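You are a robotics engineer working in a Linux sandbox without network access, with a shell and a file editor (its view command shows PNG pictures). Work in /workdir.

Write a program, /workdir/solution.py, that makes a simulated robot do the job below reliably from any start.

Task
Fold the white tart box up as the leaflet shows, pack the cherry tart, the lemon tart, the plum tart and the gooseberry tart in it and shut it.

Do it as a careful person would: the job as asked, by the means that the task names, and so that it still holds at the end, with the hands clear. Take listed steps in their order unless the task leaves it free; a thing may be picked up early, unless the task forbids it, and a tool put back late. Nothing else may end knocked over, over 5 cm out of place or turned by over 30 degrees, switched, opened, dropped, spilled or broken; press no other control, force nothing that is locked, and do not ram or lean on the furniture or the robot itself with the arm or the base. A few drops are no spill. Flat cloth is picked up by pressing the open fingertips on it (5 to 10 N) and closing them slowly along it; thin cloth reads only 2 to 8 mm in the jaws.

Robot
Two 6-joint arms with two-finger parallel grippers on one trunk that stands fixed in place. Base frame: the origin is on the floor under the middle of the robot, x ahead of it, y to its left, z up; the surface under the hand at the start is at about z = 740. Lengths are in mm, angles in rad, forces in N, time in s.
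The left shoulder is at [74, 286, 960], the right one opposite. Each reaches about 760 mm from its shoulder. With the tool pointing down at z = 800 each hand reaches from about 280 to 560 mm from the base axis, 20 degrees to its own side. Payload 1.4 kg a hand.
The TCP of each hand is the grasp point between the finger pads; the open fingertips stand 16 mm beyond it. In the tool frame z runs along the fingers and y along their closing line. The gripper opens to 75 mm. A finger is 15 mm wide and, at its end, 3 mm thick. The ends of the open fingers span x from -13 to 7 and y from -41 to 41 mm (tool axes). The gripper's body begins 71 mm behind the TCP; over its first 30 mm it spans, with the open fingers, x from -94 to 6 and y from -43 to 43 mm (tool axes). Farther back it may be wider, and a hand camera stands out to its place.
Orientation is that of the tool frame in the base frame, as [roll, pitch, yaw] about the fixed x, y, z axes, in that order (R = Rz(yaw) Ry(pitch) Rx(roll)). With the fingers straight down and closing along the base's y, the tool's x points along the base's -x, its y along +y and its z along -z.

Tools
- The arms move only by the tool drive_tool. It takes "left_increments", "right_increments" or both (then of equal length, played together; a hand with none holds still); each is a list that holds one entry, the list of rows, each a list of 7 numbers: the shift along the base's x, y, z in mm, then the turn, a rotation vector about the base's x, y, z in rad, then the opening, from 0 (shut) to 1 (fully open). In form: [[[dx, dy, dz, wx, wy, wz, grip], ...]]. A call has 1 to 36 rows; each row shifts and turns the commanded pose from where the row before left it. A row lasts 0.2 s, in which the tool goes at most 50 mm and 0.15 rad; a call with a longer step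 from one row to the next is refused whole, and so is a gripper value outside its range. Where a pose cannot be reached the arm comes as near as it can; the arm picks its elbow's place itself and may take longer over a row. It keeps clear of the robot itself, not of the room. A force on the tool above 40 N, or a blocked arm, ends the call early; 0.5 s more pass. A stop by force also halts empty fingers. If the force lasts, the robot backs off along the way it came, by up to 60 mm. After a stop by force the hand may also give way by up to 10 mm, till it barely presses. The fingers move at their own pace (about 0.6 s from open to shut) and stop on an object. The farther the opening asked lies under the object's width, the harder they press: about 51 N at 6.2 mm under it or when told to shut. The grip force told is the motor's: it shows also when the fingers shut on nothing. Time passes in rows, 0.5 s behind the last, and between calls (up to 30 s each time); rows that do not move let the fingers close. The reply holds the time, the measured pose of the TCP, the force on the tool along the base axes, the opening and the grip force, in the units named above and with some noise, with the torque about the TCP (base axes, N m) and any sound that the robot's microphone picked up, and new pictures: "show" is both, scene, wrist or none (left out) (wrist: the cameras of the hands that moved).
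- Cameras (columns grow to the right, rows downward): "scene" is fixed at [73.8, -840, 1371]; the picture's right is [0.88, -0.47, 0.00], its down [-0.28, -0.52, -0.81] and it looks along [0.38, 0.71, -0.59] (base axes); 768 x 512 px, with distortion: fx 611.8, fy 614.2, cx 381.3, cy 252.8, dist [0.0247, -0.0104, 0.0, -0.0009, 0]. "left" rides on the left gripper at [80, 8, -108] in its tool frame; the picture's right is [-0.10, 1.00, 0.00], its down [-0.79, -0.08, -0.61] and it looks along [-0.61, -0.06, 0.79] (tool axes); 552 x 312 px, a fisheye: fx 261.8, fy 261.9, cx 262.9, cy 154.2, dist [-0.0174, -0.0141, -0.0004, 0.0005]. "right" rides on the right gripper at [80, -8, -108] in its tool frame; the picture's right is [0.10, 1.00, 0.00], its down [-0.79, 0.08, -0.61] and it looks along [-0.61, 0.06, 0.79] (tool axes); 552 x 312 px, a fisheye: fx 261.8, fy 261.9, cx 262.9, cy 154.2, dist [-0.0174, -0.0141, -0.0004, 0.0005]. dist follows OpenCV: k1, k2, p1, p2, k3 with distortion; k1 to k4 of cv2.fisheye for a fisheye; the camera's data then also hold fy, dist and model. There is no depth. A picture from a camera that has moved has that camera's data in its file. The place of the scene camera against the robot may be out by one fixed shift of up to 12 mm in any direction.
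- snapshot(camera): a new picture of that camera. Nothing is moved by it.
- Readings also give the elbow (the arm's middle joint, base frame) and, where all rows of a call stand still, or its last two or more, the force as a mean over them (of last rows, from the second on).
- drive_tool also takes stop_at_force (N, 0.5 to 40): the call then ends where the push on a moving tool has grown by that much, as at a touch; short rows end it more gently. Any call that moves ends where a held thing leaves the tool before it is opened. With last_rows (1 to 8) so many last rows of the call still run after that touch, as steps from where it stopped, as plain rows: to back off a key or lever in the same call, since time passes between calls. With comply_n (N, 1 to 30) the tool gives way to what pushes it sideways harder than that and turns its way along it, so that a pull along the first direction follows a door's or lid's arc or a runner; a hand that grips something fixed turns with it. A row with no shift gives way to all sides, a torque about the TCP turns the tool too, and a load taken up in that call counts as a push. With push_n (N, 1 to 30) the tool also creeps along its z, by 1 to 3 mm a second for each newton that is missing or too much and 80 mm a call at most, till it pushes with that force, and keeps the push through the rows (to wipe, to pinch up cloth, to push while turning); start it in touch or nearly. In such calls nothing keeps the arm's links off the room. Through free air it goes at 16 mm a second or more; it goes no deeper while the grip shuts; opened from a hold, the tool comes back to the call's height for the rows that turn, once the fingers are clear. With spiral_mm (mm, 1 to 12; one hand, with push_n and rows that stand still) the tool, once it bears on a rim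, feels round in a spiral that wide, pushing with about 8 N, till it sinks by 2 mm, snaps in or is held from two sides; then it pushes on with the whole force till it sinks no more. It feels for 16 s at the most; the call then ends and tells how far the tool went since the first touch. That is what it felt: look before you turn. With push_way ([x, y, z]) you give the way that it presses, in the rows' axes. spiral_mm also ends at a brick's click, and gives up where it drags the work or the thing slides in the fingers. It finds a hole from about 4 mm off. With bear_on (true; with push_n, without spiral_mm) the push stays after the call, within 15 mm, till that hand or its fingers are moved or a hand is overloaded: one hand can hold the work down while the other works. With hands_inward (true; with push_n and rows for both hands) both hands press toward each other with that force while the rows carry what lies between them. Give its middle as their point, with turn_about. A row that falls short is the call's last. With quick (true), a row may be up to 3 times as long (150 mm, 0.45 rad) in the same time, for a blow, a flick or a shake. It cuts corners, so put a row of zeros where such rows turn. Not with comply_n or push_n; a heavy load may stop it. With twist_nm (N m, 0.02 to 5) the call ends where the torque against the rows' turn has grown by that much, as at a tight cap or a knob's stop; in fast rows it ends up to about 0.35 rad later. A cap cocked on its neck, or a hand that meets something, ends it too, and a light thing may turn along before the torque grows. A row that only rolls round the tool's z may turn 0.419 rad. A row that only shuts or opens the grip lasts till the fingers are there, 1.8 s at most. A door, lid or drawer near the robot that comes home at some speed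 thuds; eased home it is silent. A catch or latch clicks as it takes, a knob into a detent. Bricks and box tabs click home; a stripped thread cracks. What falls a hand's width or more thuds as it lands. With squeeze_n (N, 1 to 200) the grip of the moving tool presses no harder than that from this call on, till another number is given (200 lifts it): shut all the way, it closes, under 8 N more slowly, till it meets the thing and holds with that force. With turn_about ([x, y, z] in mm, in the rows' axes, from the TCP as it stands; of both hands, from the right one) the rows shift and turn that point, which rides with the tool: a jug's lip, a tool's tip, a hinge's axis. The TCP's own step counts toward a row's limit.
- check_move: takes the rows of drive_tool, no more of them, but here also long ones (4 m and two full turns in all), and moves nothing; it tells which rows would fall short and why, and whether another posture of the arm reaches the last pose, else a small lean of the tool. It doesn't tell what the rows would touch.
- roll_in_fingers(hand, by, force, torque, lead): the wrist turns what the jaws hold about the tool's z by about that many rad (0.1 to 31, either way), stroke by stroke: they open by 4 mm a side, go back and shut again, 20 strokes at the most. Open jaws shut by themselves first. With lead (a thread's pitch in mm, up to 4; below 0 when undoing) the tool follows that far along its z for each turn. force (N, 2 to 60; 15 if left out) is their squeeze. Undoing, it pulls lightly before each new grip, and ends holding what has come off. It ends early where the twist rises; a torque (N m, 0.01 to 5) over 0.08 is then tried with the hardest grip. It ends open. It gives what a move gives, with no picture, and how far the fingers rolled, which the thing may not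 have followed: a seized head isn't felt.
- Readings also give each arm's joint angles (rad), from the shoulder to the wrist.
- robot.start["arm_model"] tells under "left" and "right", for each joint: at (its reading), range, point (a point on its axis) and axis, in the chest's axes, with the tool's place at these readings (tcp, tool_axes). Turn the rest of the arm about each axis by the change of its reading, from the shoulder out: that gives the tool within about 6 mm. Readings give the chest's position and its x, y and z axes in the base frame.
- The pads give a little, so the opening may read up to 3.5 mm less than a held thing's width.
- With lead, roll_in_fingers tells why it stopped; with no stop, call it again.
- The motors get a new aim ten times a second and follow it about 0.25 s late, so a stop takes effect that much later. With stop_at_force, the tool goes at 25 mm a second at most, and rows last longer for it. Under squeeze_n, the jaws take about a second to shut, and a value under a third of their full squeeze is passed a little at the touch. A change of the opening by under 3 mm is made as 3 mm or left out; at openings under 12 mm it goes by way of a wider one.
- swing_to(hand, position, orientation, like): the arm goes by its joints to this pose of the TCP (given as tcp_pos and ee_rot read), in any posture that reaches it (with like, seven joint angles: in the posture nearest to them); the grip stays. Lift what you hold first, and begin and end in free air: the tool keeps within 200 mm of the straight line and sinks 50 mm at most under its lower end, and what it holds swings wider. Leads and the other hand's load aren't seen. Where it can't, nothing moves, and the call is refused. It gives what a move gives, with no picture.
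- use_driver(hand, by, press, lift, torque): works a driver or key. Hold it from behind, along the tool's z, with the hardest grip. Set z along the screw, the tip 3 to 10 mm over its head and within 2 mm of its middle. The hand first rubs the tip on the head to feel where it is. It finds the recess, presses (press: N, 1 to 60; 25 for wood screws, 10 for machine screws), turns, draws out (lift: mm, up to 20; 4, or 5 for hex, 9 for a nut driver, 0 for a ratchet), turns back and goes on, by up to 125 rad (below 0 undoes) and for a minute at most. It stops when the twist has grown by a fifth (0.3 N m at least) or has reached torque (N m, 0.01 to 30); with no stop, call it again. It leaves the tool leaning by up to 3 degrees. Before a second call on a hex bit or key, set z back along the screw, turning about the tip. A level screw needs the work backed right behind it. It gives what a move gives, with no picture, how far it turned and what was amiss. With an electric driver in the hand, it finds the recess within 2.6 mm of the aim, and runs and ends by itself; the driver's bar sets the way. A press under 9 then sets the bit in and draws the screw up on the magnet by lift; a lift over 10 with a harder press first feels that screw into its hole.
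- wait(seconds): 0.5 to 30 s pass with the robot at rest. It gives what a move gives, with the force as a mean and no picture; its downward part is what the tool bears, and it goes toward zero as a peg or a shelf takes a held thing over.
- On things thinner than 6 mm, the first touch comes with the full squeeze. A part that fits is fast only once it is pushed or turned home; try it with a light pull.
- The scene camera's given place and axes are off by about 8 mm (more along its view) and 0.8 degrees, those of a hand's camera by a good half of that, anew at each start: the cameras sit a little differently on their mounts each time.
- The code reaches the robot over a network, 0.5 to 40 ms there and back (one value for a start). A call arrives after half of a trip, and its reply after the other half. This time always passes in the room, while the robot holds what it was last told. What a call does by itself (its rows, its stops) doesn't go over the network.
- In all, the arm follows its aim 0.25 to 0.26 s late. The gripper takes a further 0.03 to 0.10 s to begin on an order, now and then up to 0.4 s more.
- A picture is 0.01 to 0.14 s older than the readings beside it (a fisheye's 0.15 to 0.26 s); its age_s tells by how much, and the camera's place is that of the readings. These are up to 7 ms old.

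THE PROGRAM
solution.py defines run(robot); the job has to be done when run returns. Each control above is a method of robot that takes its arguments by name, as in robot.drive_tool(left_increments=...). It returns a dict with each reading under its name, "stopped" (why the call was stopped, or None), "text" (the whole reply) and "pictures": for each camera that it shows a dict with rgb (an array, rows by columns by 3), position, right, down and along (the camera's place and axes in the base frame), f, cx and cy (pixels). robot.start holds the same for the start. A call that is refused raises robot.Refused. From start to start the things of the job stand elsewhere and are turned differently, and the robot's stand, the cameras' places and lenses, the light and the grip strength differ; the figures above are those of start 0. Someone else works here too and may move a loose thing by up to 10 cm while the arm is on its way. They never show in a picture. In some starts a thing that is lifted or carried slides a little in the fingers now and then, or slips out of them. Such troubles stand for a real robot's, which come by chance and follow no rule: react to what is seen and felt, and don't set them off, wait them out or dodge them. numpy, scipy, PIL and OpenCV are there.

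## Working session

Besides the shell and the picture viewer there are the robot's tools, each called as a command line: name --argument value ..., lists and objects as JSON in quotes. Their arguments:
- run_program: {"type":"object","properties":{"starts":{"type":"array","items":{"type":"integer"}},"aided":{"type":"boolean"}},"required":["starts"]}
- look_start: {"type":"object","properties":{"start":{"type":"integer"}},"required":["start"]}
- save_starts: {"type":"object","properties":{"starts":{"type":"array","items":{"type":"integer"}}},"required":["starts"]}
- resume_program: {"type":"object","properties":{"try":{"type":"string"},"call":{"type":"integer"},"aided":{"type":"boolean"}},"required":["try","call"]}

Start 0 reads:
t: 0.0
left_tcp_pos: [271.5, 40.2, 953.5]
left_ee_rot: [-3.136, 0.011, 3.138]
left_force: [-0.2, 0.1, -0.3]
left_torque: [-0.04, -0.02, 0.02]
left_opening: 75.1
left_grip_force: 0.0
left_joint angles: [0.796, 0.347, 0.0, 1.518, 1.265, 1.576, 0.792]
left_elbow: [137.0, 221.0, 1208.2]
right_tcp_pos: [328.4, -217.4, 986.6]
right_ee_rot: [3.133, 0.002, -3.14]
right_force: [0.3, -0.1, -0.1]
right_torque: [-0.01, 0.0, 0.03]
right_opening: 75.1
right_grip_force: 0.1
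right_joint angles: [0.255, 0.19, 0.0, 1.59, 1.358, 1.562, 0.251]
right_elbow: [128.0, -282.0, 1218.9]
chest position: [0.0, 0.1, 960.1]
chest axes: [[1.0, 0.0, 0.0], [0.0, 1.0, 0.0], [0.0, 0.0, 1.0]]
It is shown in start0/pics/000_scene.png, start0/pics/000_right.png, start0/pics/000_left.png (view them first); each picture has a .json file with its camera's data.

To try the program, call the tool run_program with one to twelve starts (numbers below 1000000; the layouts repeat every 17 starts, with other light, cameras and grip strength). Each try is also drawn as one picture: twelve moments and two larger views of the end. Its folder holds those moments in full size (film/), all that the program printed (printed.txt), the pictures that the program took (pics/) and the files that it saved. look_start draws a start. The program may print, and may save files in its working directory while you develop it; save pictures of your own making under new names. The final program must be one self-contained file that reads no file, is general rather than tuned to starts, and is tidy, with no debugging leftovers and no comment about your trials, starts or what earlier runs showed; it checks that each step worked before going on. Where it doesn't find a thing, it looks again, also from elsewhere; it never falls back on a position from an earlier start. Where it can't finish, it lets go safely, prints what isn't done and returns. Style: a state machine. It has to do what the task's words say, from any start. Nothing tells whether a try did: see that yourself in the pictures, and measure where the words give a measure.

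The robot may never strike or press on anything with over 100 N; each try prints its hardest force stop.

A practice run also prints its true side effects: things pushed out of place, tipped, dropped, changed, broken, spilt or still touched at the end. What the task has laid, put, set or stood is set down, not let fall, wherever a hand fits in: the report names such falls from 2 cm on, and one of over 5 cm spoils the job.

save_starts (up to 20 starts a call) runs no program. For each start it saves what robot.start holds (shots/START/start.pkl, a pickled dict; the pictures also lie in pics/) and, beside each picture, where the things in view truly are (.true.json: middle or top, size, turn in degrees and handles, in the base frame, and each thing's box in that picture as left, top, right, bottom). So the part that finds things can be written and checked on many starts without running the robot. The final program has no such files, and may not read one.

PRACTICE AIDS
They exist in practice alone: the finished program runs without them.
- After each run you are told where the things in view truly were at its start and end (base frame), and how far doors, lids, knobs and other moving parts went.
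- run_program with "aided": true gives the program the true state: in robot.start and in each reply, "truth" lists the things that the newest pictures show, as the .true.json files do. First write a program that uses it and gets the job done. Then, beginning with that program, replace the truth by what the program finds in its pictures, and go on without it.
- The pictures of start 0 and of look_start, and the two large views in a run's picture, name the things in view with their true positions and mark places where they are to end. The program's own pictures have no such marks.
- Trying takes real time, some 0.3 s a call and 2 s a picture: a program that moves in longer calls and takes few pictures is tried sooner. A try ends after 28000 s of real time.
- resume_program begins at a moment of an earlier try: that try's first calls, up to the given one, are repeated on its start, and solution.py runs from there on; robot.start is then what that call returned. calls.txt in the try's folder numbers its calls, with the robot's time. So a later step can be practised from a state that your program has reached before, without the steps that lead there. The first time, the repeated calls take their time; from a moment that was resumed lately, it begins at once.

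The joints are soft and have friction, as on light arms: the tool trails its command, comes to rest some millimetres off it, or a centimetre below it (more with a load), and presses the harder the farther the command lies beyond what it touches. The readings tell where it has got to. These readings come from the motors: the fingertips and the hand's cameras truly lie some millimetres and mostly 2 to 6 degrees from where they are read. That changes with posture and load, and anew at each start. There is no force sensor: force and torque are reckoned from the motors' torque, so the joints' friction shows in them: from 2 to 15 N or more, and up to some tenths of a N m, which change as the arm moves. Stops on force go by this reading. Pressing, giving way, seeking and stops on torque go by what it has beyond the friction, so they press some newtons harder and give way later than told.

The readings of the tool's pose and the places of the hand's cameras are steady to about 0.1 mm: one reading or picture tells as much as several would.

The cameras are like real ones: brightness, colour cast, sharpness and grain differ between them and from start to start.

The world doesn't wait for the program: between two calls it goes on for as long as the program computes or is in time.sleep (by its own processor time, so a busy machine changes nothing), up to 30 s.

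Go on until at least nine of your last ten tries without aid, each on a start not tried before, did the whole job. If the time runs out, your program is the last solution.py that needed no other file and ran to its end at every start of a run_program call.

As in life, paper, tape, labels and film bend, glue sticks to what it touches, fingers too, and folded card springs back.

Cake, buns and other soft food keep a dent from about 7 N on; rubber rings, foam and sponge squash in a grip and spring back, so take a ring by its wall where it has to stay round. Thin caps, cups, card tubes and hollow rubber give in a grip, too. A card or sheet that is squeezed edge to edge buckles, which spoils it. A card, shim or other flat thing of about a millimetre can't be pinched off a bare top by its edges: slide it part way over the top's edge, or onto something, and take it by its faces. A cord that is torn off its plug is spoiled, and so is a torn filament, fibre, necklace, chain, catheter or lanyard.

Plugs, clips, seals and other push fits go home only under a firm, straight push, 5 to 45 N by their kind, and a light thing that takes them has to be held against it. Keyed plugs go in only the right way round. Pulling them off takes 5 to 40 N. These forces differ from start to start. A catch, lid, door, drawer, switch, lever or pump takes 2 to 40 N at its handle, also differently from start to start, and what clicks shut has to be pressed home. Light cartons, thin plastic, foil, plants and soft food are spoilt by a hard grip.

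```bash
cd /workdir; ls -laR . | head -50; cat start0/pics/*.json; nproc; free -g; python3 -c "import cv2, scipy, numpy; print(cv2.__version__, scipy.__version__, numpy.__version__)"
```

```text
.:
total 16
drwxr-xr-x  4 agent agent 4096 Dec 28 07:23 .
drwxr-xr-x 22 root  root  4096 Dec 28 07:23 ..
drwxr-xr-x  2 agent agent 4096 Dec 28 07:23 pics
drwxr-xr-x  3 agent agent 4096 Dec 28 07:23 start0

./pics:
total 8
drwxr-xr-x 2 agent agent 4096 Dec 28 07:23 .
drwxr-xr-x 4 agent agent 4096 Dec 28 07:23 ..

./start0:
total 12
drwxr-xr-x 3 agent agent 4096 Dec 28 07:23 .
drwxr-xr-x 4 agent agent 4096 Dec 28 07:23 ..
drwxr-xr-x 2 agent agent 4096 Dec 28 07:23 pics

./start0/pics:
total 1036
drwxr-xr-x 2 agent agent   4096 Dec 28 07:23 .
drwxr-xr-x 3 agent agent   4096 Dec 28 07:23 ..
-rw-r--r-- 1 agent agent    272 Jan  1  1970 000_left.json
-rw-r--r-- 1 agent agent 267153 Jan  1  1970 000_left.png
-rw-r--r-- 1 agent agent    275 Jan  1  1970 000_right.json
-rw-r--r-- 1 agent agent 246110 Jan  1  1970 000_right.png
-rw-r--r-- 1 agent agent    271 Jan  1  1970 000_scene.json
-rw-r--r-- 1 agent agent 517681 Jan  1  1970 000_scene.png
{"position": [189.8, 49.3, 1060.3], "right": [0.1001, 0.995, -0.0041], "down": [0.78, -0.0759, 0.6212], "along": [0.6178, -0.0654, -0.7836], "f": 261.8, "cx": 262.9, "cy": 154.2, "fy": 261.9, "dist": [-0.0174, -0.0141, -0.0004, 0.0005], "model": "fisheye", "age_s": 0.206}{"position": [248.3, -225.9, 1093.3], "right": [-0.1003, 0.9949, 0.0075], "down": [0.7856, 0.0744, 0.6142], "along": [0.6106, 0.0675, -0.7891], "f": 261.8, "cx": 262.9, "cy": 154.2, "fy": 261.9, "dist": [-0.0174, -0.0141, -0.0004, 0.0005], "model": "fisheye", "age_s": 0.252}{"position": [73.8, -840.0, 1371.0], "right": [0.8808, -0.4735, 0.0], "down": [-0.2808, -0.5223, -0.8052], "along":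 [0.3812, 0.7092, -0.593], "f": 611.8, "cx": 381.3, "cy": 252.8, "fy": 614.2, "dist": [0.0247, -0.0104, 0.0, -0.0009, 0], "model": "radial", "age_s": 0.019}2
               total        used        free      shared  buff/cache   available
Mem:               3           0           3           0           0           3
Swap:              0           0           0
4.12.0 1.16.1 2.3.5
```

View /workdir/start0/pics/000_scene.png

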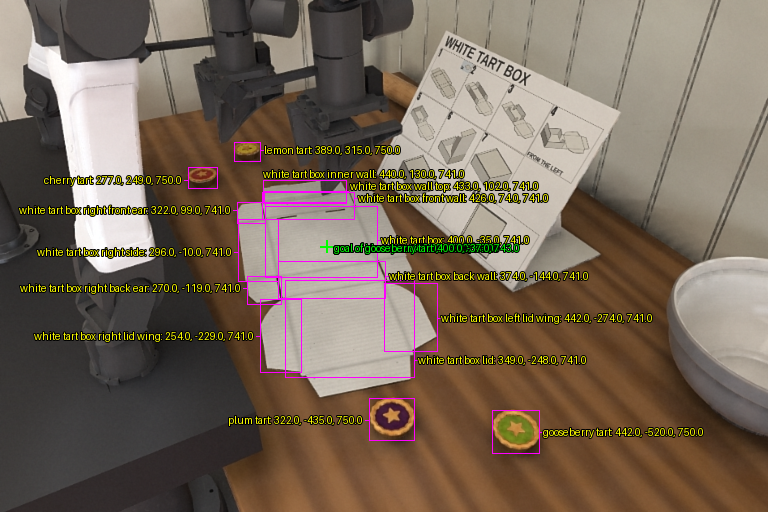

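View /workdir/start0/pics/000_right.png

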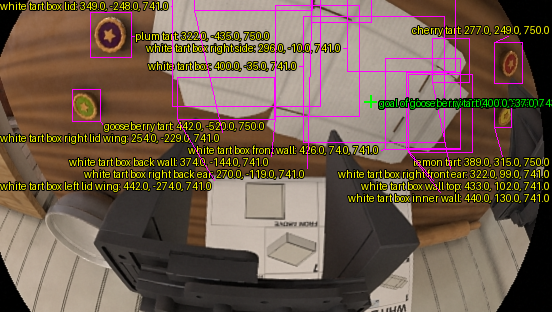

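View /workdir/start0/pics/000_left.png

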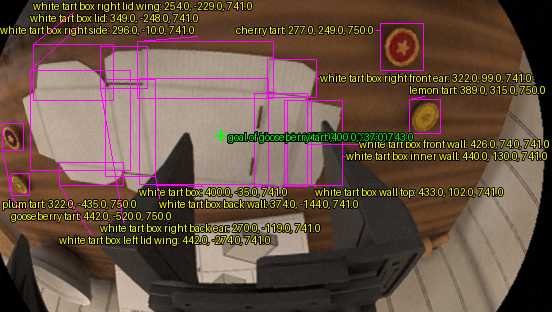

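save_starts --starts '[0,1,2,3,4,5,6,7,8,9,10,11,12,13,14,15,16]'

```text
shots/0: start.pkl, pics/000_scene.true.json, pics/000_right.true.json, pics/000_left.true.json
shots/1: start.pkl, pics/000_scene.true.json, pics/000_right.true.json, pics/000_left.true.json
shots/2: start.pkl, pics/000_scene.true.json, pics/000_right.true.json, pics/000_left.true.json
shots/3: start.pkl, pics/000_scene.true.json, pics/000_right.true.json, pics/000_left.true.json
shots/4: start.pkl, pics/000_scene.true.json, pics/000_right.true.json, pics/000_left.true.json
shots/5: start.pkl, pics/000_scene.true.json, pics/000_right.true.json, pics/000_left.true.json
shots/6: start.pkl, pics/000_scene.true.json, pics/000_right.true.json, pics/000_left.true.json
shots/7: start.pkl, pics/000_scene.true.json, pics/000_right.true.json, pics/000_left.true.json
shots/8: start.pkl, pics/000_scene.true.json, pics/000_right.true.json, pics/000_left.true.json
shots/9: start.pkl, pics/000_scene.true.json, pics/000_right.true.json, pics/000_left.true.json
shots/10: start.pkl, pics/000_scene.true.json, pics/000_right.true.json, pics/000_left.true.json
shots/11: start.pkl, pics/000_scene.true.json, pics/000_right.true.json, pics/000_left.true.json
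shots/12: start.pkl, pics/000_scene.true.json, pics/000_right.true.json, pics/000_left.true.json
shots/13: start.pkl, pics/000_scene.true.json, pics/000_right.true.json, pics/000_left.true.json
shots/14: start.pkl, pics/000_scene.true.json, pics/000_right.true.json, pics/000_left.true.json
shots/15: start.pkl, pics/000_scene.true.json, pics/000_right.true.json, pics/000_left.true.json
shots/16: start.pkl, pics/000_scene.true.json, pics/000_right.true.json, pics/000_left.true.json
```

```bash
cd /workdir; ls -la shots/0 shots/0/pics; cat shots/0/pics/000_scene.true.json; python3 -c "
import pickle
d=pickle.load(open('shots/0/start.pkl','rb'))
for k,v in d.items():
    if k=='pictures':
        for c,p in v.items(): print(c,{a:(b if a!='rgb' else b.shape) for a,b in p.items()})
    else: print(k,':',v)
"
```

```text
shots/0:
total 2180
drwxr-xr-x  3 agent agent    4096 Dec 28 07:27 .
drwxr-xr-x 19 agent agent    4096 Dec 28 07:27 ..
drwxr-xr-x  2 agent agent    4096 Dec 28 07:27 pics
-rw-r--r--  1 agent agent 2217884 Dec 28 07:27 start.pkl

shots/0/pics:
total 1000
drwxr-xr-x 2 agent agent   4096 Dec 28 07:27 .
drwxr-xr-x 3 agent agent   4096 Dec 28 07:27 ..
-rw-r--r-- 1 agent agent    272 Jan  1  1970 000_left.json
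-rw-r--r-- 1 agent agent 252164 Jan  1  1970 000_left.png
-rw-r--r-- 1 agent agent   3330 Jan  1  1970 000_left.true.json
-rw-r--r-- 1 agent agent    275 Jan  1  1970 000_right.json
-rw-r--r-- 1 agent agent 225496 Jan  1  1970 000_right.png
-rw-r--r-- 1 agent agent   3333 Jan  1  1970 000_right.true.json
-rw-r--r-- 1 agent agent    271 Jan  1  1970 000_scene.json
-rw-r--r-- 1 agent agent 507548 Jan  1  1970 000_scene.png
-rw-r--r-- 1 agent agent   3352 Jan  1  1970 000_scene.true.json
{"time_s": 0.0, "things": [{"name": "white tart box", "centre": [400.0, -35.0, 741.0], "size": [163.0, 173.0, 3.0], "yaw": 166.0, "tilt": 0, "foot_top_z": [740.0, 743.0], "box": [265, 206, 377, 277]}, {"name": "cherry tart", "centre": [277.0, 249.0, 750.0], "size": [53.0, 53.0, 20.0], "yaw": 91.0, "tilt": 0, "foot_top_z": [740.0, 760.0], "box": [188, 167, 217, 188]}, {"name": "white tart box inside", "top": [400.0, -37.0, 743.0], "size": [136.0, 136.0], "yaw": 166.0}, {"name": "lemon tart", "centre": [389.0, 315.0, 750.0], "size": [53.0, 53.0, 20.0], "yaw": 48.0, "tilt": 0, "foot_top_z": [740.0, 760.0], "box": [234, 142, 260, 161]}, {"name": "plum tart", "centre": [322.0, -435.0, 750.0], "size": [53.0, 53.0, 20.0], "yaw": 148.0, "tilt": 0, "foot_top_z": [740.0, 760.0], "box": [369, 398, 414, 440]}, {"name": "gooseberry tart", "centre": [442.0, -520.0, 750.0], "size": [53.0, 53.0, 20.0], "yaw": 14.0, "tilt": 0, "foot_top_z": [740.0, 760.0], "box": [492, 410, 539, 453]}, {"name": "white tart box right side", "centre": [296.0, -10.0, 741.0], "moves": "turns", "axis": [0.23, 0.97, 0.0], "pivot": [321.0, -16.0, 741.0], "now": -0.0, "shut_open": [90.0, 0.0], "box": [238, 219, 278, 281]}, {"name": "white tart box right front ear", "centre": [322.0, 99.0, 741.0], "handles": [[332.0, 121.0, 741.0]],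 "moves": "turns", "axis": [0.97, -0.23, 0.0], "pivot": [315.0, 71.0, 741.0], "now": -0.0, "shut_open": [90.0, 0.0], "box": [237, 202, 265, 223]}, {"name": "white tart box lid", "centre": [349.0, -248.0, 741.0], "moves": "turns", "axis": [-0.97, 0.23, 0.0], "pivot": [368.0, -169.0, 741.0], "now": 0.0, "shut_open": [90.0, 0.0], "box": [285, 280, 414, 377]}, {"name": "white tart box right lid wing", "centre": [254.0, -229.0, 741.0], "handles": [[236.0, -237.0, 741.0]], "moves": "turns", "axis": [0.23, 0.97, 0.0], "pivot": [274.0, -230.0, 741.0], "now": 0.0, "shut_open": [90.0, 0.0], "box": [260, 299, 301, 372]}, {"name": "white tart box front wall", "centre": [426.0, 74.0, 741.0], "moves": "turns", "axis": [0.97, -0.23, 0.0], "pivot": [420.0, 49.0, 741.0], "now": -0.0, "shut_open": [90.0, 0.0], "box": [262, 192, 354, 219]}, {"name": "white tart box back wall", "centre": [374.0, -144.0, 741.0], "moves": "turns", "axis": [-0.97, 0.23, 0.0], "pivot": [380.0, -119.0, 741.0], "now": -0.0, "shut_open": [90.0, 0.0], "box": [278, 261, 385, 298]}, {"name": "white tart box wall top", "centre": [433.0, 102.0, 741.0], "moves": "turns", "axis": [0.97, -0.23, 0.0], "pivot": [432.0, 99.0, 741.0], "now": -0.0, "shut_open": [90.0, 0.0], "box": [264, 191, 346, 203]}, {"name": "white tart box right back ear", "centre": [270.0, -119.0, 741.0], "handles": [[269.0, -141.0, 741.0]], "moves": "turns", "axis": [-0.97, 0.23, 0.0], "pivot": [276.0, -91.0, 741.0], "now": 0.0, "shut_open": [90.0, 0.0], "box": [247, 276, 281, 304]}, {"name": "white tart box left lid wing", "centre": [442.0, -274.0, 741.0], "handles": [[454.0, -289.0, 741.0]], "moves": "turns", "axis": [-0.23, -0.97, 0.0], "pivot": [424.0, -266.0, 741.0], "now": 0.0, "shut_open": [90.0, 0.0], "box": [384, 283, 437, 351]}, {"name": "white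 tart box inner wall", "centre": [440.0, 130.0, 741.0], "handles": [[444.0, 147.0, 741.0]], "moves": "turns", "axis": [0.97, -0.23, 0.0], "pivot": [434.0, 106.0, 741.0], "now": -0.0, "shut_open": [90.0, 0.0], "box": [263, 180, 346, 202]}]}stopped : None
text : t: 0.0
left_tcp_pos: [271.5, 40.2, 953.5]
left_ee_rot: [-3.136, 0.011, 3.138]
left_force: [-0.2, 0.1, -0.3]
left_torque: [-0.04, -0.02, 0.02]
left_opening: 75.1
left_grip_force: 0.0
left_joint angles: [0.796, 0.347, 0.0, 1.518, 1.265, 1.576, 0.792]
left_elbow: [137.0, 221.0, 1208.2]
right_tcp_pos: [328.4, -217.4, 986.6]
right_ee_rot: [3.133, 0.002, -3.14]
right_force: [0.3, -0.1, -0.1]
right_torque: [-0.01, 0.0, 0.03]
right_opening: 75.1
right_grip_force: 0.1
right_joint angles: [0.255, 0.19, 0.0, 1.59, 1.358, 1.562, 0.251]
right_elbow: [128.0, -282.0, 1218.9]
chest position: [0.0, 0.1, 960.1]
chest axes: [[1.0, 0.0, 0.0], [0.0, 1.0, 0.0], [0.0, 0.0, 1.0]]
t : 0.0
left_tcp_pos : [271.5, 40.2, 953.5]
left_ee_rot : [-3.136, 0.011, 3.138]
left_force : [-0.2, 0.1, -0.3]
left_torque : [-0.04, -0.02, 0.02]
left_opening : 75.1
left_grip_force : 0.0
left_joint angles : [0.796, 0.347, 0.0, 1.518, 1.265, 1.576, 0.792]
left_elbow : [137.0, 221.0, 1208.2]
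right_tcp_pos : [328.4, -217.4, 986.6]
right_ee_rot : [3.133, 0.002, -3.14]
right_force : [0.3, -0.1, -0.1]
right_torque : [-0.01, 0.0, 0.03]
right_opening : 75.1
right_grip_force : 0.1
right_joint angles : [0.255, 0.19, 0.0, 1.59, 1.358, 1.562, 0.251]
right_elbow : [128.0, -282.0, 1218.9]
chest position : [0.0, 0.1, 960.1]
chest axes : [[1.0, 0.0, 0.0], [0.0, 1.0, 0.0], [0.0, 0.0, 1.0]]
scene {'position': array([  73.8, -840. , 1371. ]), 'right': array([ 0.8808, -0.4735,  0.    ]), 'down': array([-0.2808, -0.5223, -0.8052]), 'along': array([ 0.3812,  0.7092, -0.593 ]), 'f': 611.8, 'cx': 381.3, 'cy': 252.8, 'fy': 614.2, 'dist': array([ 0.0247, -0.0104,  0.    , -0.0009,  0.    ]), 'model': 'radial', 'age_s': 0.019, 'rgb': (512, 768, 3)}
right {'position': array([ 248.3, -225.9, 1093.3]), 'right': array([-0.1003,  0.9949,  0.0075]), 'down': array([0.7856, 0.0744, 0.6142]), 'along': array([ 0.6106,  0.0675, -0.7891]), 'f': 261.8, 'cx': 262.9, 'cy': 154.2, 'fy': 261.9, 'dist': array([-0.0174, -0.0141, -0.0004,  0.0005]), 'model': 'fisheye', 'age_s': 0.252, 'rgb': (312, 552, 3)}
left {'position': array([ 189.8,   49.3, 1060.3]), 'right': array([ 0.1001,  0.995 , -0.0041]), 'down': array([ 0.78  , -0.0759,  0.6212]), 'along': array([ 0.6178, -0.0654, -0.7836]), 'f': 261.8, 'cx': 262.9, 'cy': 154.2, 'fy': 261.9, 'dist': array([-0.0174, -0.0141, -0.0004,  0.0005]), 'model': 'fisheye', 'age_s': 0.206, 'rgb': (312, 552, 3)}
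arm_model : {'left': {'at': [0.79604, 0.3475, 0.0, 1.51826, 1.26501, 1.57533, 0.79325], 'range': [[-2.58309, 3.01942], [-1.53589, 2.05949], [0.0, 0.0], [0.03491, 3.05433], [-1.53589, 1.53589], [0.03491, 3.10669], [-2.05949, 2.05949]], 'point': [[60.0, 300.0, -40.9], [74.0, 285.7, 0.0], [74.0, 285.7, 0.0], [136.9, 221.4, 248.2], [313.1, 41.5, 234.4], [341.3, 12.7, 160.8], [314.0, 40.8, 125.1]], 'axis': [[0.0, 0.0, -1.0], [0.7146, 0.6996, 0.0], [0.0, 0.0, 0.0], [0.7146, 0.6996, 0.0], [0.7146, 0.6996, 0.0], [0.6995, -0.7145, 0.0108], [-0.0109, 0.0045, 0.9999]], 'slides': [False, False, False, False, False, False, False], 'tcp': [271.5, 40.3, -6.4], 'tool_axes': [[-0.9999, 0.0027, -0.0109], [0.0028, 1.0, -0.0045], [0.0109, -0.0045, -0.9999]]}, 'right': {'at': [0.25464, 0.19094, 0.0, 1.58912, 1.35769, 1.56294, 0.2522], 'range': [[-2.58309, 3.01942], [-1.53589, 2.05949], [0.0, 0.0], [0.03491, 3.05433], [-1.53589, 1.53589], [0.03491, 3.10669], [-2.05949, 2.05949]], 'point': [[60.0, -300.0, -40.9], [79.3, -294.9, 0.0], [79.3, -294.9, 0.0], [127.8, -282.3, 259.2], [371.8, -218.8, 267.0], [410.3, -208.8, 193.1], [372.2, -218.4, 157.7]], 'axis': [[0.0, 0.0, 1.0], [-0.252, 0.9677, 0.0], [0.0, 0.0, 0.0], [-0.252, 0.9677, 0.0], [-0.252, 0.9677, 0.0], [-0.9677, -0.252, -0.0038], [0.0017, 0.0086, -1.0]], 'slides': [False, False, False, False, False, False, False], 'tcp': [328.4, -217.4, 26.6], 'tool_axes': [[-1.0, -0.0026, -0.0017], [-0.0026, 1.0, 0.0086], [0.0017, 0.0086, -1.0]]}}
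```

View /workdir/shots/0/pics/000_scene.png

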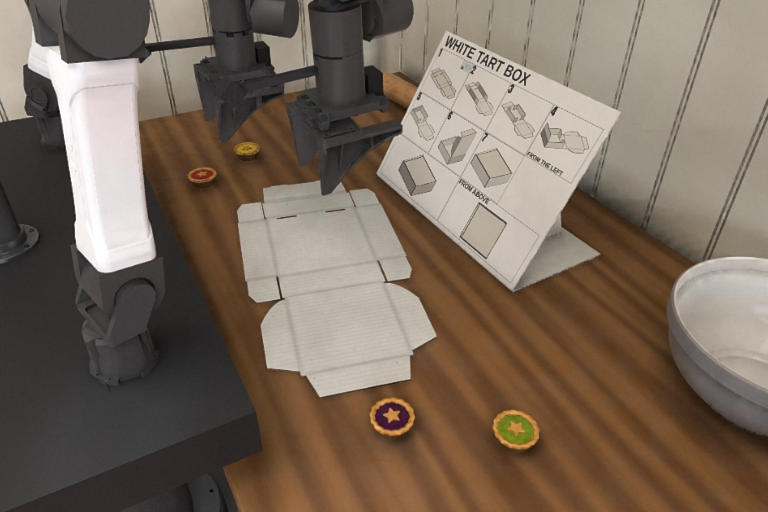

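```bash
cd /workdir; mkdir -p w; python3 -c "
from PIL import Image
im=Image.open('shots/0/pics/000_scene.png')
im.crop((370,20,630,300)).resize((1300,1400),Image.LANCZOS).save('w/leaf.png')
im.crop((220,165,450,410)).resize((1150,1225),Image.LANCZOS).save('w/blank.png')
W=Image.new('RGB',(512*3,341*3))
for i in range(9):
    W.paste(Image.open(f'shots/{i}/pics/000_scene.png').resize((512,341)),((i%3)*512,(i//3)*341))
W.save('w/m1.png')
W=Image.new('RGB',(512*3,341*3))
for i in range(9,17):
    W.paste(Image.open(f'shots/{i}/pics/000_scene.png').resize((512,341)),((i%3)*512,((i-9)//3)*341))
W.save('w/m2.png')
"
python3 - <<'E'
import json,pickle
for i in range(17):
    T={}
    for c in ['scene','left','right']:
        for t in json.load(open(f'/workdir/shots/{i}/pics/000_{c}.true.json'))['things']: T[t['name']]=t
    d=pickle.load(open(f'/workdir/shots/{i}/start.pkl','rb'))
    b=T['white tart box']
    print(i,b['centre'],b['size'],b['yaw'],T['white tart box inside']['size'],[(n[:4],T[n]['centre'][:2],T[n]['size'][0]) for n in T if n.endswith('tart')], d['left_tcp_pos'],d['right_tcp_pos'],d['chest position'],d['pictures']['scene']['position'], [n for n in T if 'tart' not in n])
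E
```

```text
0 [400.0, -35.0, 741.0] [163.0, 173.0, 3.0] 166.0 [136.0, 136.0] [('cher', [277.0, 249.0], 53.0), ('lemo', [389.0, 315.0], 53.0), ('plum', [322.0, -435.0], 53.0), ('goos', [442.0, -520.0], 53.0)] [271.5, 40.2, 953.5] [328.4, -217.4, 986.6] [0.0, 0.1, 960.1] [  73.8 -840.  1371. ] []
1 [403.0, -16.0, 741.0] [163.0, 173.0, 3.0] -144.0 [136.0, 136.0] [('cher', [388.0, 229.0], 53.0), ('lemo', [663.0, 286.0], 53.0), ('plum', [396.0, -387.0], 53.0), ('goos', [533.0, -503.0], 53.0)] [264.7, 63.8, 1007.6] [351.4, -259.6, 952.3] [-0.1, 0.1, 960.1] [ 125.   598.8 1939.6] []
2 [396.0, 153.0, 741.0] [163.0, 173.0, 3.0] -174.0 [136.0, 136.0] [('cher', [506.0, 485.0], 53.0), ('lemo', [518.0, 394.0], 53.0), ('plum', [449.0, -249.0], 53.0), ('goos', [342.0, -296.0], 53.0)] [321.3, 227.3, 951.0] [271.0, -23.3, 952.2] [-0.1, 0.1, 960.0] [ 414.7 -617.4 1591.3] []
3 [397.0, -11.0, 741.0] [163.0, 173.0, 3.0] 150.0 [136.0, 136.0] [('cher', [326.0, 274.0], 53.0), ('lemo', [484.0, 353.0], 53.0), ('plum', [375.0, -460.0], 53.0), ('goos', [444.0, -302.0], 53.0)] [321.5, 96.7, 952.4] [292.5, -159.9, 974.4] [-0.1, 0.0, 959.9] [   77.7 -1097.1  1505. ] []
4 [512.0, 156.0, 741.0] [163.0, 173.0, 3.0] 170.0 [136.0, 136.0] [('cher', [384.0, 476.0], 53.0), ('lemo', [701.0, 379.0], 53.0), ('plum', [406.0, -256.0], 53.0), ('goos', [349.0, -337.0], 53.0)] [348.7, 292.0, 950.6] [267.4, -46.3, 952.5] [0.1, -0.0, 959.9] [ 227.7 -654.  1527.2] []
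5 [480.0, -38.0, 741.0] [163.0, 173.0, 3.0] -174.0 [136.0, 136.0] [('cher', [453.0, 383.0], 53.0), ('lemo', [583.0, 246.0], 53.0), ('plum', [340.0, -350.0], 53.0), ('goos', [588.0, -476.0], 53.0)] [321.2, 96.4, 975.5] [298.4, -150.3, 1005.9] [-0.0, 0.1, 960.0] [  20.7 -609.7 1517.8] []
6 [347.0, 43.0, 741.0] [163.0, 173.0, 3.0] 174.0 [136.0, 136.0] [('cher', [350.0, 306.0], 53.0), ('lemo', [482.0, 314.0], 53.0), ('plum', [283.0, -355.0], 53.0), ('goos', [433.0, -400.0], 53.0)] [313.2, 112.2, 952.5] [305.4, -128.6, 1000.2] [-0.1, 0.1, 960.1] [  25.4 -828.9 1159.8] []
7 [479.0, 126.0, 741.0] [163.0, 173.0, 3.0] -168.0 [136.0, 136.0] [('cher', [382.0, 394.0], 53.0), ('lemo', [607.0, 351.0], 53.0), ('plum', [403.0, -309.0], 53.0), ('goos', [490.0, -374.0], 53.0)] [336.8, 204.4, 951.6] [351.7, -485.0, 949.1] [-0.0, 0.1, 960.0] [ 171.1 -582.8 1592.2] []
8 [358.0, -24.0, 741.0] [163.0, 173.0, 3.0] 150.0 [136.0, 136.0] [('cher', [227.0, 286.0], 53.0), ('lemo', [513.0, 181.0], 53.0), ('plum', [320.0, -409.0], 53.0), ('goos', [402.0, -350.0], 53.0)] [260.8, 81.1, 991.6] [342.3, -246.3, 993.1] [0.1, 0.0, 960.0] [ -17.5   70.7 1775.4] []
9 [417.0, 9.0, 741.0] [163.0, 173.0, 3.0] -163.0 [136.0, 136.0] [('cher', [307.0, 273.0], 53.0), ('lemo', [459.0, 341.0], 53.0), ('plum', [340.0, -315.0], 53.0), ('goos', [498.0, -465.0], 53.0)] [253.6, 100.0, 1012.3] [342.8, -194.2, 975.7] [-0.0, 0.0, 959.8] [  80.6 -783.4 1432.5] []
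10 [470.0, -90.0, 741.0] [163.0, 173.0, 3.0] -160.0 [136.0, 136.0] [('cher', [412.0, 238.0], 53.0), ('lemo', [570.0, 330.0], 53.0), ('plum', [409.0, -449.0], 53.0), ('goos', [722.0, -441.0], 53.0)] [268.5, 49.6, 952.8] [315.3, -237.5, 951.5] [-0.0, 0.2, 960.1] [ 556.   591.1 1604.4] []
11 [456.0, 37.0, 741.0] [163.0, 173.0, 3.0] -177.0 [136.0, 136.0] [('cher', [392.0, 442.0], 53.0), ('lemo', [623.0, 300.0], 53.0), ('plum', [535.0, -403.0], 53.0), ('goos', [393.0, -406.0], 53.0)] [296.6, 152.2, 1019.0] [264.3, -457.2, 993.8] [-0.0, -0.2, 960.0] [ -835.9 -1184.5  2230.9] []
12 [521.0, 157.0, 741.0] [163.0, 173.0, 3.0] -160.0 [136.0, 136.0] [('cher', [339.0, 308.0], 53.0), ('lemo', [546.0, 456.0], 53.0), ('plum', [461.0, -209.0], 53.0), ('goos', [603.0, -246.0], 53.0)] [338.3, 203.0, 951.5] [366.3, -462.4, 953.1] [-0.1, 0.1, 960.1] [ 332.3  745.2 1497.4] []
13 [366.0, 30.0, 741.0] [163.0, 173.0, 3.0] -178.0 [136.0, 136.0] [('cher', [486.0, 382.0], 53.0), ('lemo', [306.0, 267.0], 53.0), ('plum', [325.0, -472.0], 53.0), ('goos', [413.0, -368.0], 53.0)] [320.6, 89.8, 953.5] [305.6, -132.6, 1004.1] [-0.0, -0.0, 960.1] [ -604.3 -1612.4  2107.4] []
14 [415.0, 49.0, 741.0] [163.0, 173.0, 3.0] 170.0 [136.0, 136.0] [('cher', [439.0, 442.0], 53.0), ('lemo', [543.0, 374.0], 53.0), ('plum', [332.0, -359.0], 53.0), ('goos', [640.0, -308.0], 53.0)] [341.2, 199.1, 951.6] [315.4, -111.1, 986.4] [-0.0, 0.0, 960.0] [ 195.2 -712.  1385.5] []
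15 [340.0, 121.0, 741.0] [163.0, 173.0, 3.0] 165.0 [136.0, 136.0] [('cher', [421.0, 389.0], 53.0), ('lemo', [333.0, 401.0], 53.0), ('plum', [515.0, -316.0], 53.0), ('goos', [324.0, -411.0], 53.0)] [278.6, 186.3, 1003.0] [357.9, -476.7, 950.5] [0.2, -0.0, 960.0] [ 346.6 -697.3 1617.4] []
16 [396.0, 222.0, 741.0] [163.0, 173.0, 3.0] 165.0 [136.0, 136.0] [('cher', [537.0, 492.0], 53.0), ('lemo', [290.0, 438.0], 53.0), ('plum', [393.0, -265.0], 53.0), ('goos', [598.0, -164.0], 53.0)] [296.1, 262.6, 1018.7] [306.7, -378.3, 947.7] [-0.0, 0.1, 960.2] [ -40.7  776.6 1404.4] []
```

View /workdir/w/leaf.png

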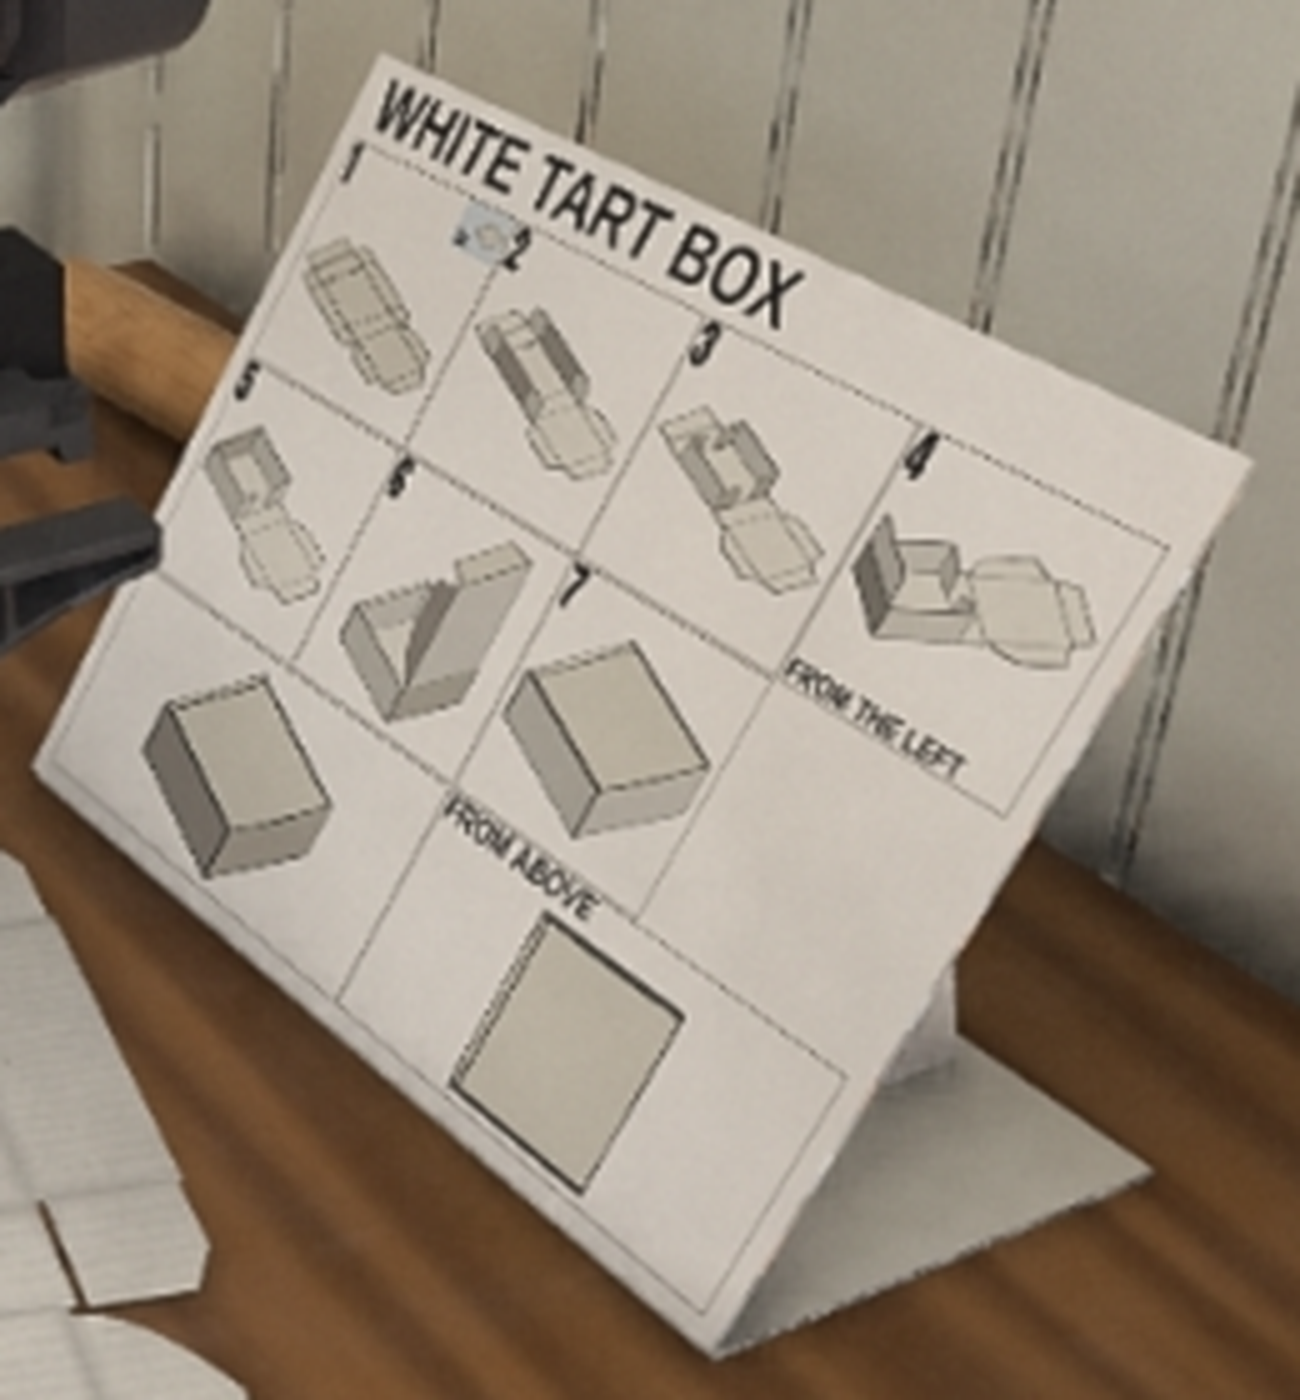

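View /workdir/w/m1.png

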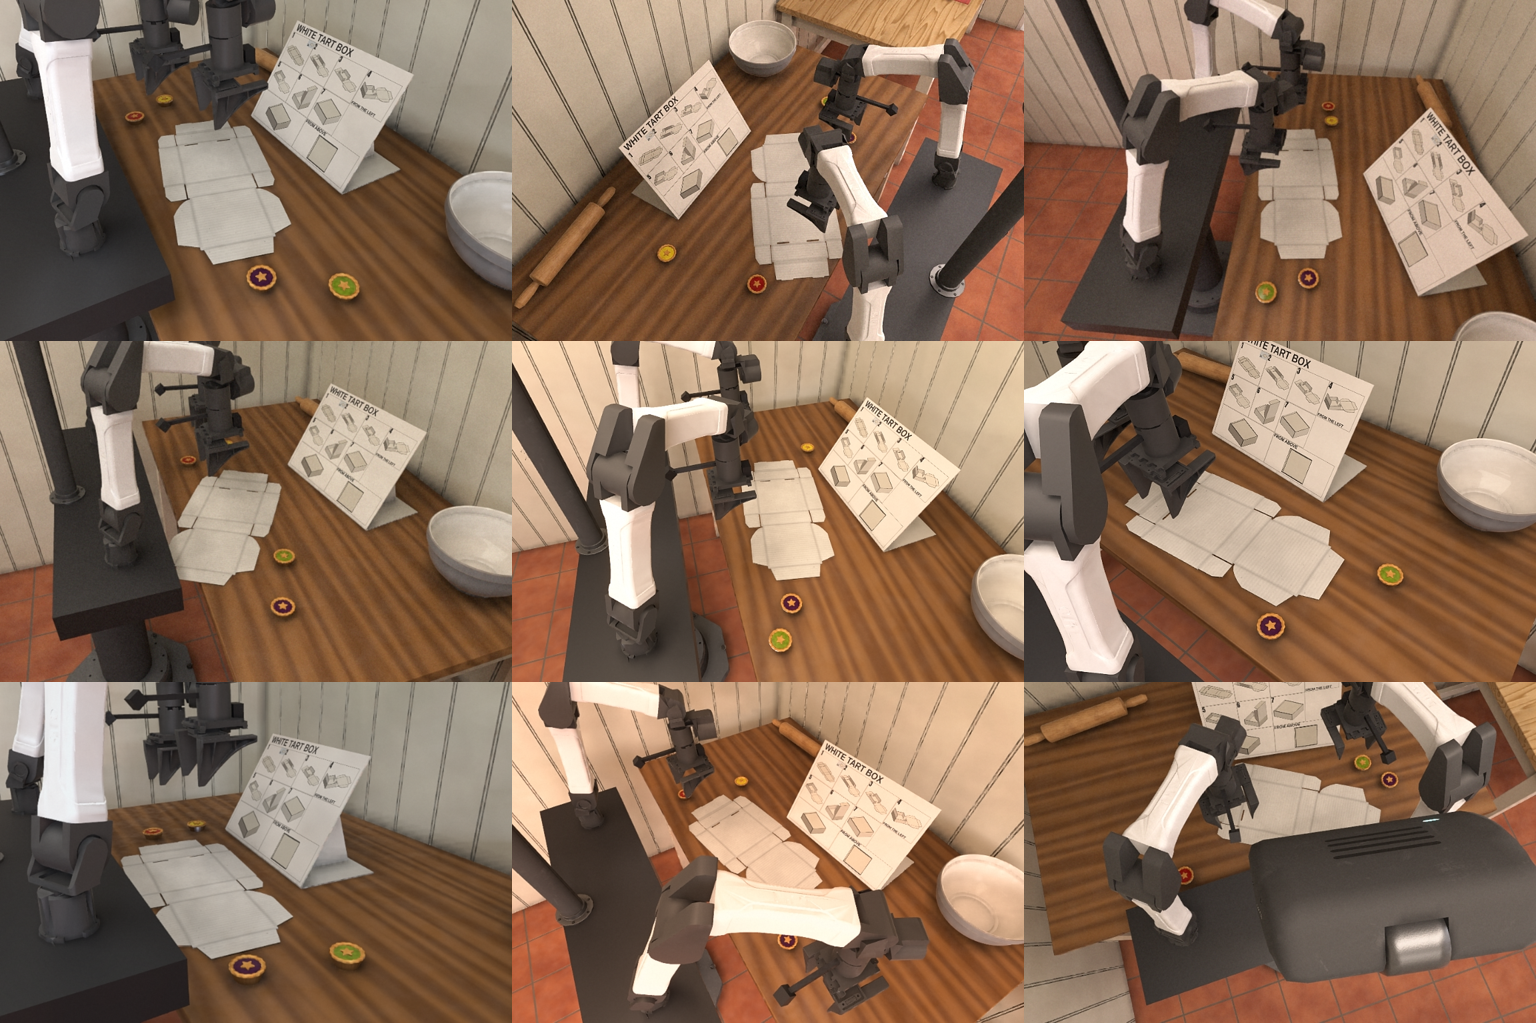

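View /workdir/w/m2.png

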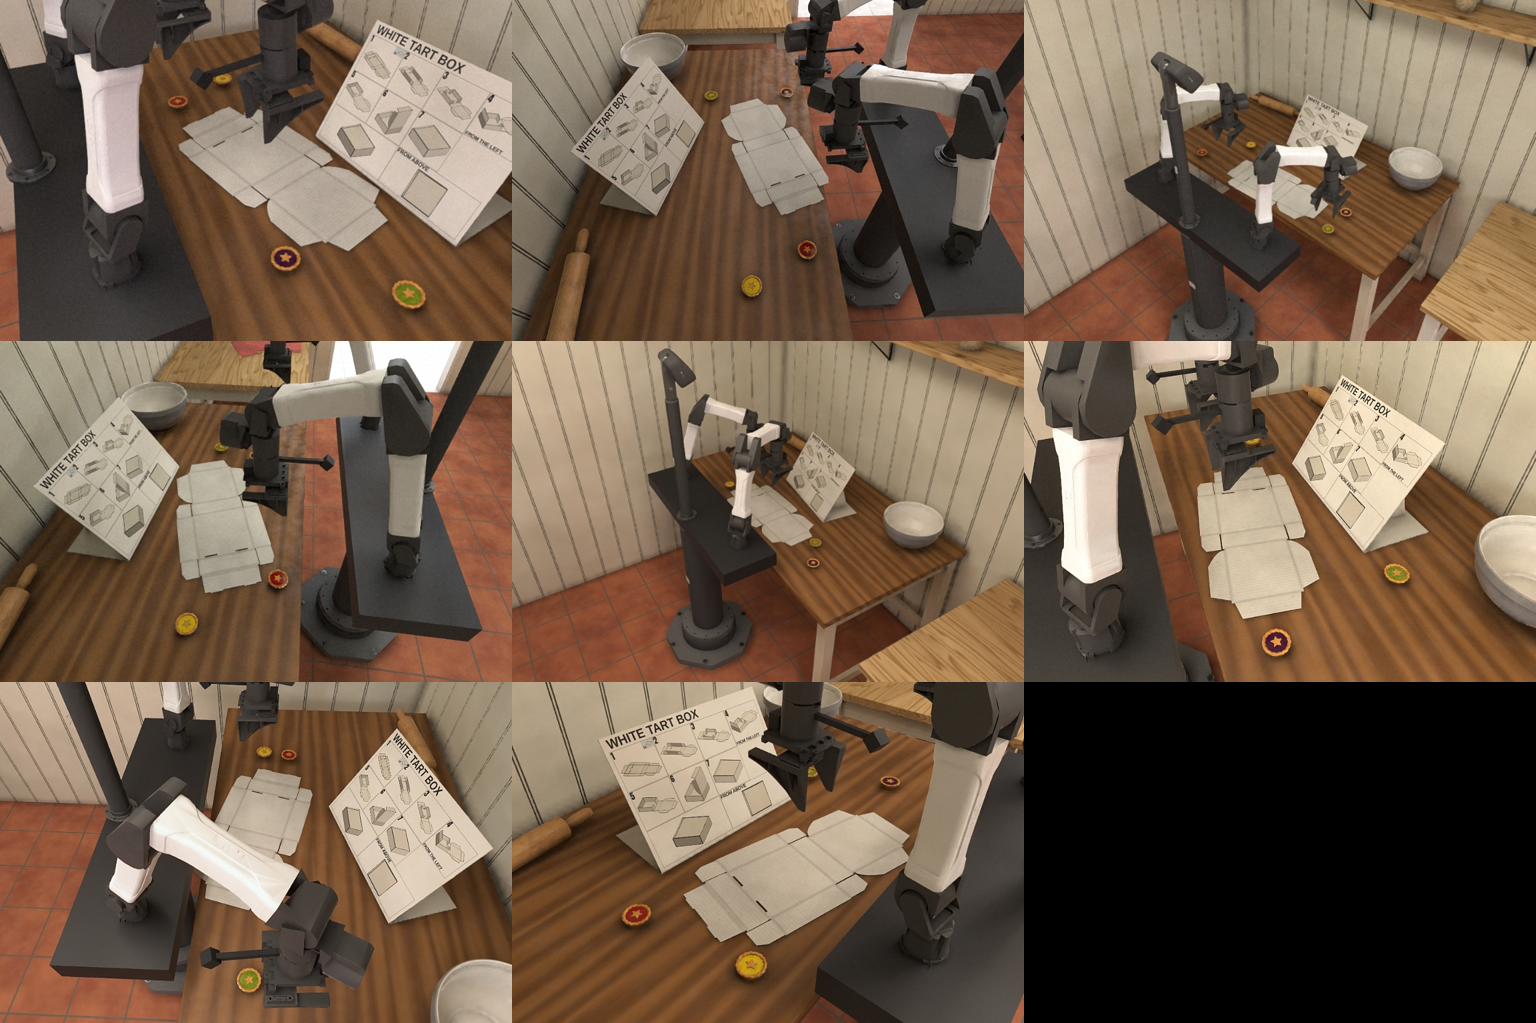

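```bash
cd /workdir; python3 - <<'E'
import json,pickle,numpy as np
from collections import defaultdict
acc=defaultdict(lambda:defaultdict(list))
for i in range(17):
    T={}
    for c in ['scene','left','right']:
        for t in json.load(open(f'/workdir/shots/{i}/pics/000_{c}.true.json'))['things']: T[t['name']]=t
    b=T['white tart box']; c=np.array(b['centre'])
    a=np.array(T['white tart box front wall']['pivot'])-np.array(T['white tart box lid']['pivot'])
    a=np.array(T['white tart box inner wall']['centre'])-np.array(T['white tart box lid']['centre'])
    v=a/np.linalg.norm(a); u=np.array([v[1],-v[0],0])
    R=np.array([u,v,[0,0,1]])
    c=np.array(T['white tart box inside']['top']); c[2]=740
    for n,t in T.items():
        if 'box' in n:
            for k in ['centre','pivot','top']:
                if k in t: acc[n][k].append(R@(np.array(t[k])-c))
            if 'handles' in t: acc[n]['h'].append(R@(np.array(t['handles'][0])-c))
            if 'axis' in t: acc[n]['axis'].append(R@np.array(t['axis']))
            if 'shut_open' in t: acc[n]['so'].append(t['shut_open'])
            if 'now' in t: acc[n]['now'].append([t['now']])
for n in acc:
    print(n,len(list(acc[n].values())[0]),{k:np.round(np.mean(v,0),1).tolist() for k,v in acc[n].items()})
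E
```

```text
Traceback (most recent call last):
  File "<stdin>", line 9, in <module>
KeyError: 'white tart box lid'
```

look_start --start 16

```text
t: 0.0
left_tcp_pos: [296.1, 262.6, 1018.7]
left_ee_rot: [3.135, 0.003, -3.141]
left_force: [0.7, -0.2, -0.9]
left_torque: [-0.01, 0.0, 0.01]
left_opening: 75.0
left_grip_force: 0.0
left_joint angles: [0.136, 0.045, 0.0, 1.625, 1.47, 1.578, 0.136]
left_elbow: [92.0, 295.8, 1223.9]
right_tcp_pos: [306.7, -378.3, 947.7]
right_ee_rot: [-3.135, -0.011, 3.14]
right_force: [0.8, 0.2, 0.6]
right_torque: [-0.02, 0.02, 0.01]
right_opening: 75.0
right_grip_force: 0.0
right_joint angles: [-0.258, 0.126, 0.0, 1.82, 1.203, 1.58, -0.257]
right_elbow: [111.9, -313.9, 1222.2]
chest position: [-0.0, 0.1, 960.2]
chest axes: [[1.0, 0.0, 0.0], [0.0, 1.0, 0.0], [0.0, 0.0, 1.0]]
pictures: runs/002_start16/pics/000_scene.png, runs/002_start16/pics/000_right.png, runs/002_start16/pics/000_left.png
```

```bash
cd /workdir; python3 - <<'E'
import json,pickle,numpy as np
from collections import defaultdict
acc=defaultdict(lambda:defaultdict(list))
for i in range(17):
    T={}
    for c in ['scene','left','right']:
        for t in json.load(open(f'/workdir/shots/{i}/pics/000_{c}.true.json'))['things']: T[t['name']]=t
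    b=T['white tart box']; c=np.array(b['centre'])
    y=np.radians(b['yaw']-180)
    u=np.array([np.cos(y),np.sin(y),0]); v=np.array([-u[1],u[0],0])
    R=np.array([u,v,[0,0,1]])
    c=np.array(T['white tart box inside']['top']); c[2]=740
    for n,t in T.items():
        if 'box' in n:
            for k in ['centre','pivot','top']:
                if k in t: acc[n][k].append(R@(np.array(t[k])-c))
            if 'handles' in t: acc[n]['h'].append(R@(np.array(t['handles'][0])-c))
            if 'axis' in t: acc[n]['axis'].append(R@np.array(t['axis']))
            if 'shut_open' in t: acc[n]['so'].append(t['shut_open'])
            if 'now' in t: acc[n]['now'].append([t['now']])
for n in acc:
    print(n,len(list(acc[n].values())[0]),{k:np.round(np.mean(v,0),1).tolist() for k,v in acc[n].items()})
E
```

```text
white tart box 17 {'centre': [0.1, 1.8, 1.0]}
white tart box inside 17 {'top': [0.0, 0.0, 3.0]}
white tart box right side 17 {'centre': [-107.2, 1.8, 1.0], 'pivot': [-81.5, 1.7, 1.0], 'axis': [0.0, 1.0, 0.0], 'so': [90.0, 0.0], 'now': [0.0]}
white tart box right front ear 17 {'centre': [-106.9, 114.3, 1.0], 'pivot': [-107.6, 85.0, 1.0], 'h': [-102.7, 137.1, 1.0], 'axis': [1.0, -0.0, 0.0], 'so': [90.0, 0.0], 'now': [0.0]}
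white tart box lid 11 {'centre': [-0.3, -217.5, 1.0], 'pivot': [-0.2, -135.8, 1.0], 'axis': [-1.0, -0.0, 0.0], 'so': [90.0, 0.0], 'now': [0.0]}
white tart box right lid wing 14 {'centre': [-97.1, -220.8, 1.0], 'pivot': [-77.2, -217.5, 1.0], 'h': [-112.2, -232.5, 1.0], 'axis': [0.0, 1.0, 0.0], 'so': [90.0, 0.0], 'now': [0.0]}
white tart box front wall 17 {'centre': [0.1, 114.0, 1.0], 'pivot': [0.1, 88.2, 1.0], 'axis': [1.0, -0.0, 0.0], 'so': [90.0, 0.0], 'now': [0.0]}
white tart box back wall 17 {'centre': [0.1, -110.6, 1.0], 'pivot': [0.0, -84.8, 1.0], 'axis': [-1.0, 0.0, 0.0], 'so': [90.0, 0.0], 'now': [0.0]}
white tart box wall top 17 {'centre': [0.1, 142.8, 1.0], 'pivot': [0.1, 139.2, 1.0], 'axis': [1.0, -0.0, 0.0], 'so': [90.0, 0.0], 'now': [0.0]}
white tart box right back ear 16 {'centre': [-107.0, -110.0, 1.0], 'pivot': [-107.7, -81.3, 1.0], 'h': [-102.8, -132.0, 1.0], 'axis': [-1.0, 0.0, 0.0], 'so': [90.0, 0.0], 'now': [0.0]}
white tart box left lid wing 3 {'centre': [96.4, -220.9, 1.0], 'pivot': [76.9, -217.2, 1.0], 'h': [111.8, -232.7, 1.0], 'axis': [0.0, -1.0, 0.0], 'so': [90.0, 0.0], 'now': [0.0]}
white tart box inner wall 16 {'centre': [0.1, 171.3, 1.0], 'pivot': [0.1, 146.3, 1.0], 'h': [0.2, 188.4, 1.0], 'axis': [1.0, -0.0, 0.0], 'so': [90.0, 0.0], 'now': [0.0]}
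white tart box left front ear 10 {'centre': [107.1, 114.2, 1.0], 'pivot': [107.9, 85.0, 1.0], 'h': [96.9, 137.0, 1.0], 'axis': [1.0, -0.0, 0.0], 'so': [90.0, 0.0], 'now': [0.0]}
white tart box lid flap 6 {'centre': [-0.3, -319.9, 1.0], 'pivot': [-0.1, -298.8, 1.0], 'h': [-0.1, -334.0, 1.0], 'axis': [-1.0, -0.0, 0.0], 'so': [90.0, 0.0], 'now': [0.0]}
white tart box left side 6 {'centre': [107.4, 1.9, 1.0], 'pivot': [81.6, 2.0, 1.0], 'axis': [0.0, -1.0, 0.0], 'so': [90.0, 0.0], 'now': [0.0]}
white tart box left back ear 3 {'centre': [107.2, -109.8, 1.0], 'pivot': [108.1, -81.5, 1.0], 'h': [97.3, -132.1, 1.0], 'axis': [-1.0, -0.0, 0.0], 'so': [90.0, 0.0], 'now': [0.0]}
```

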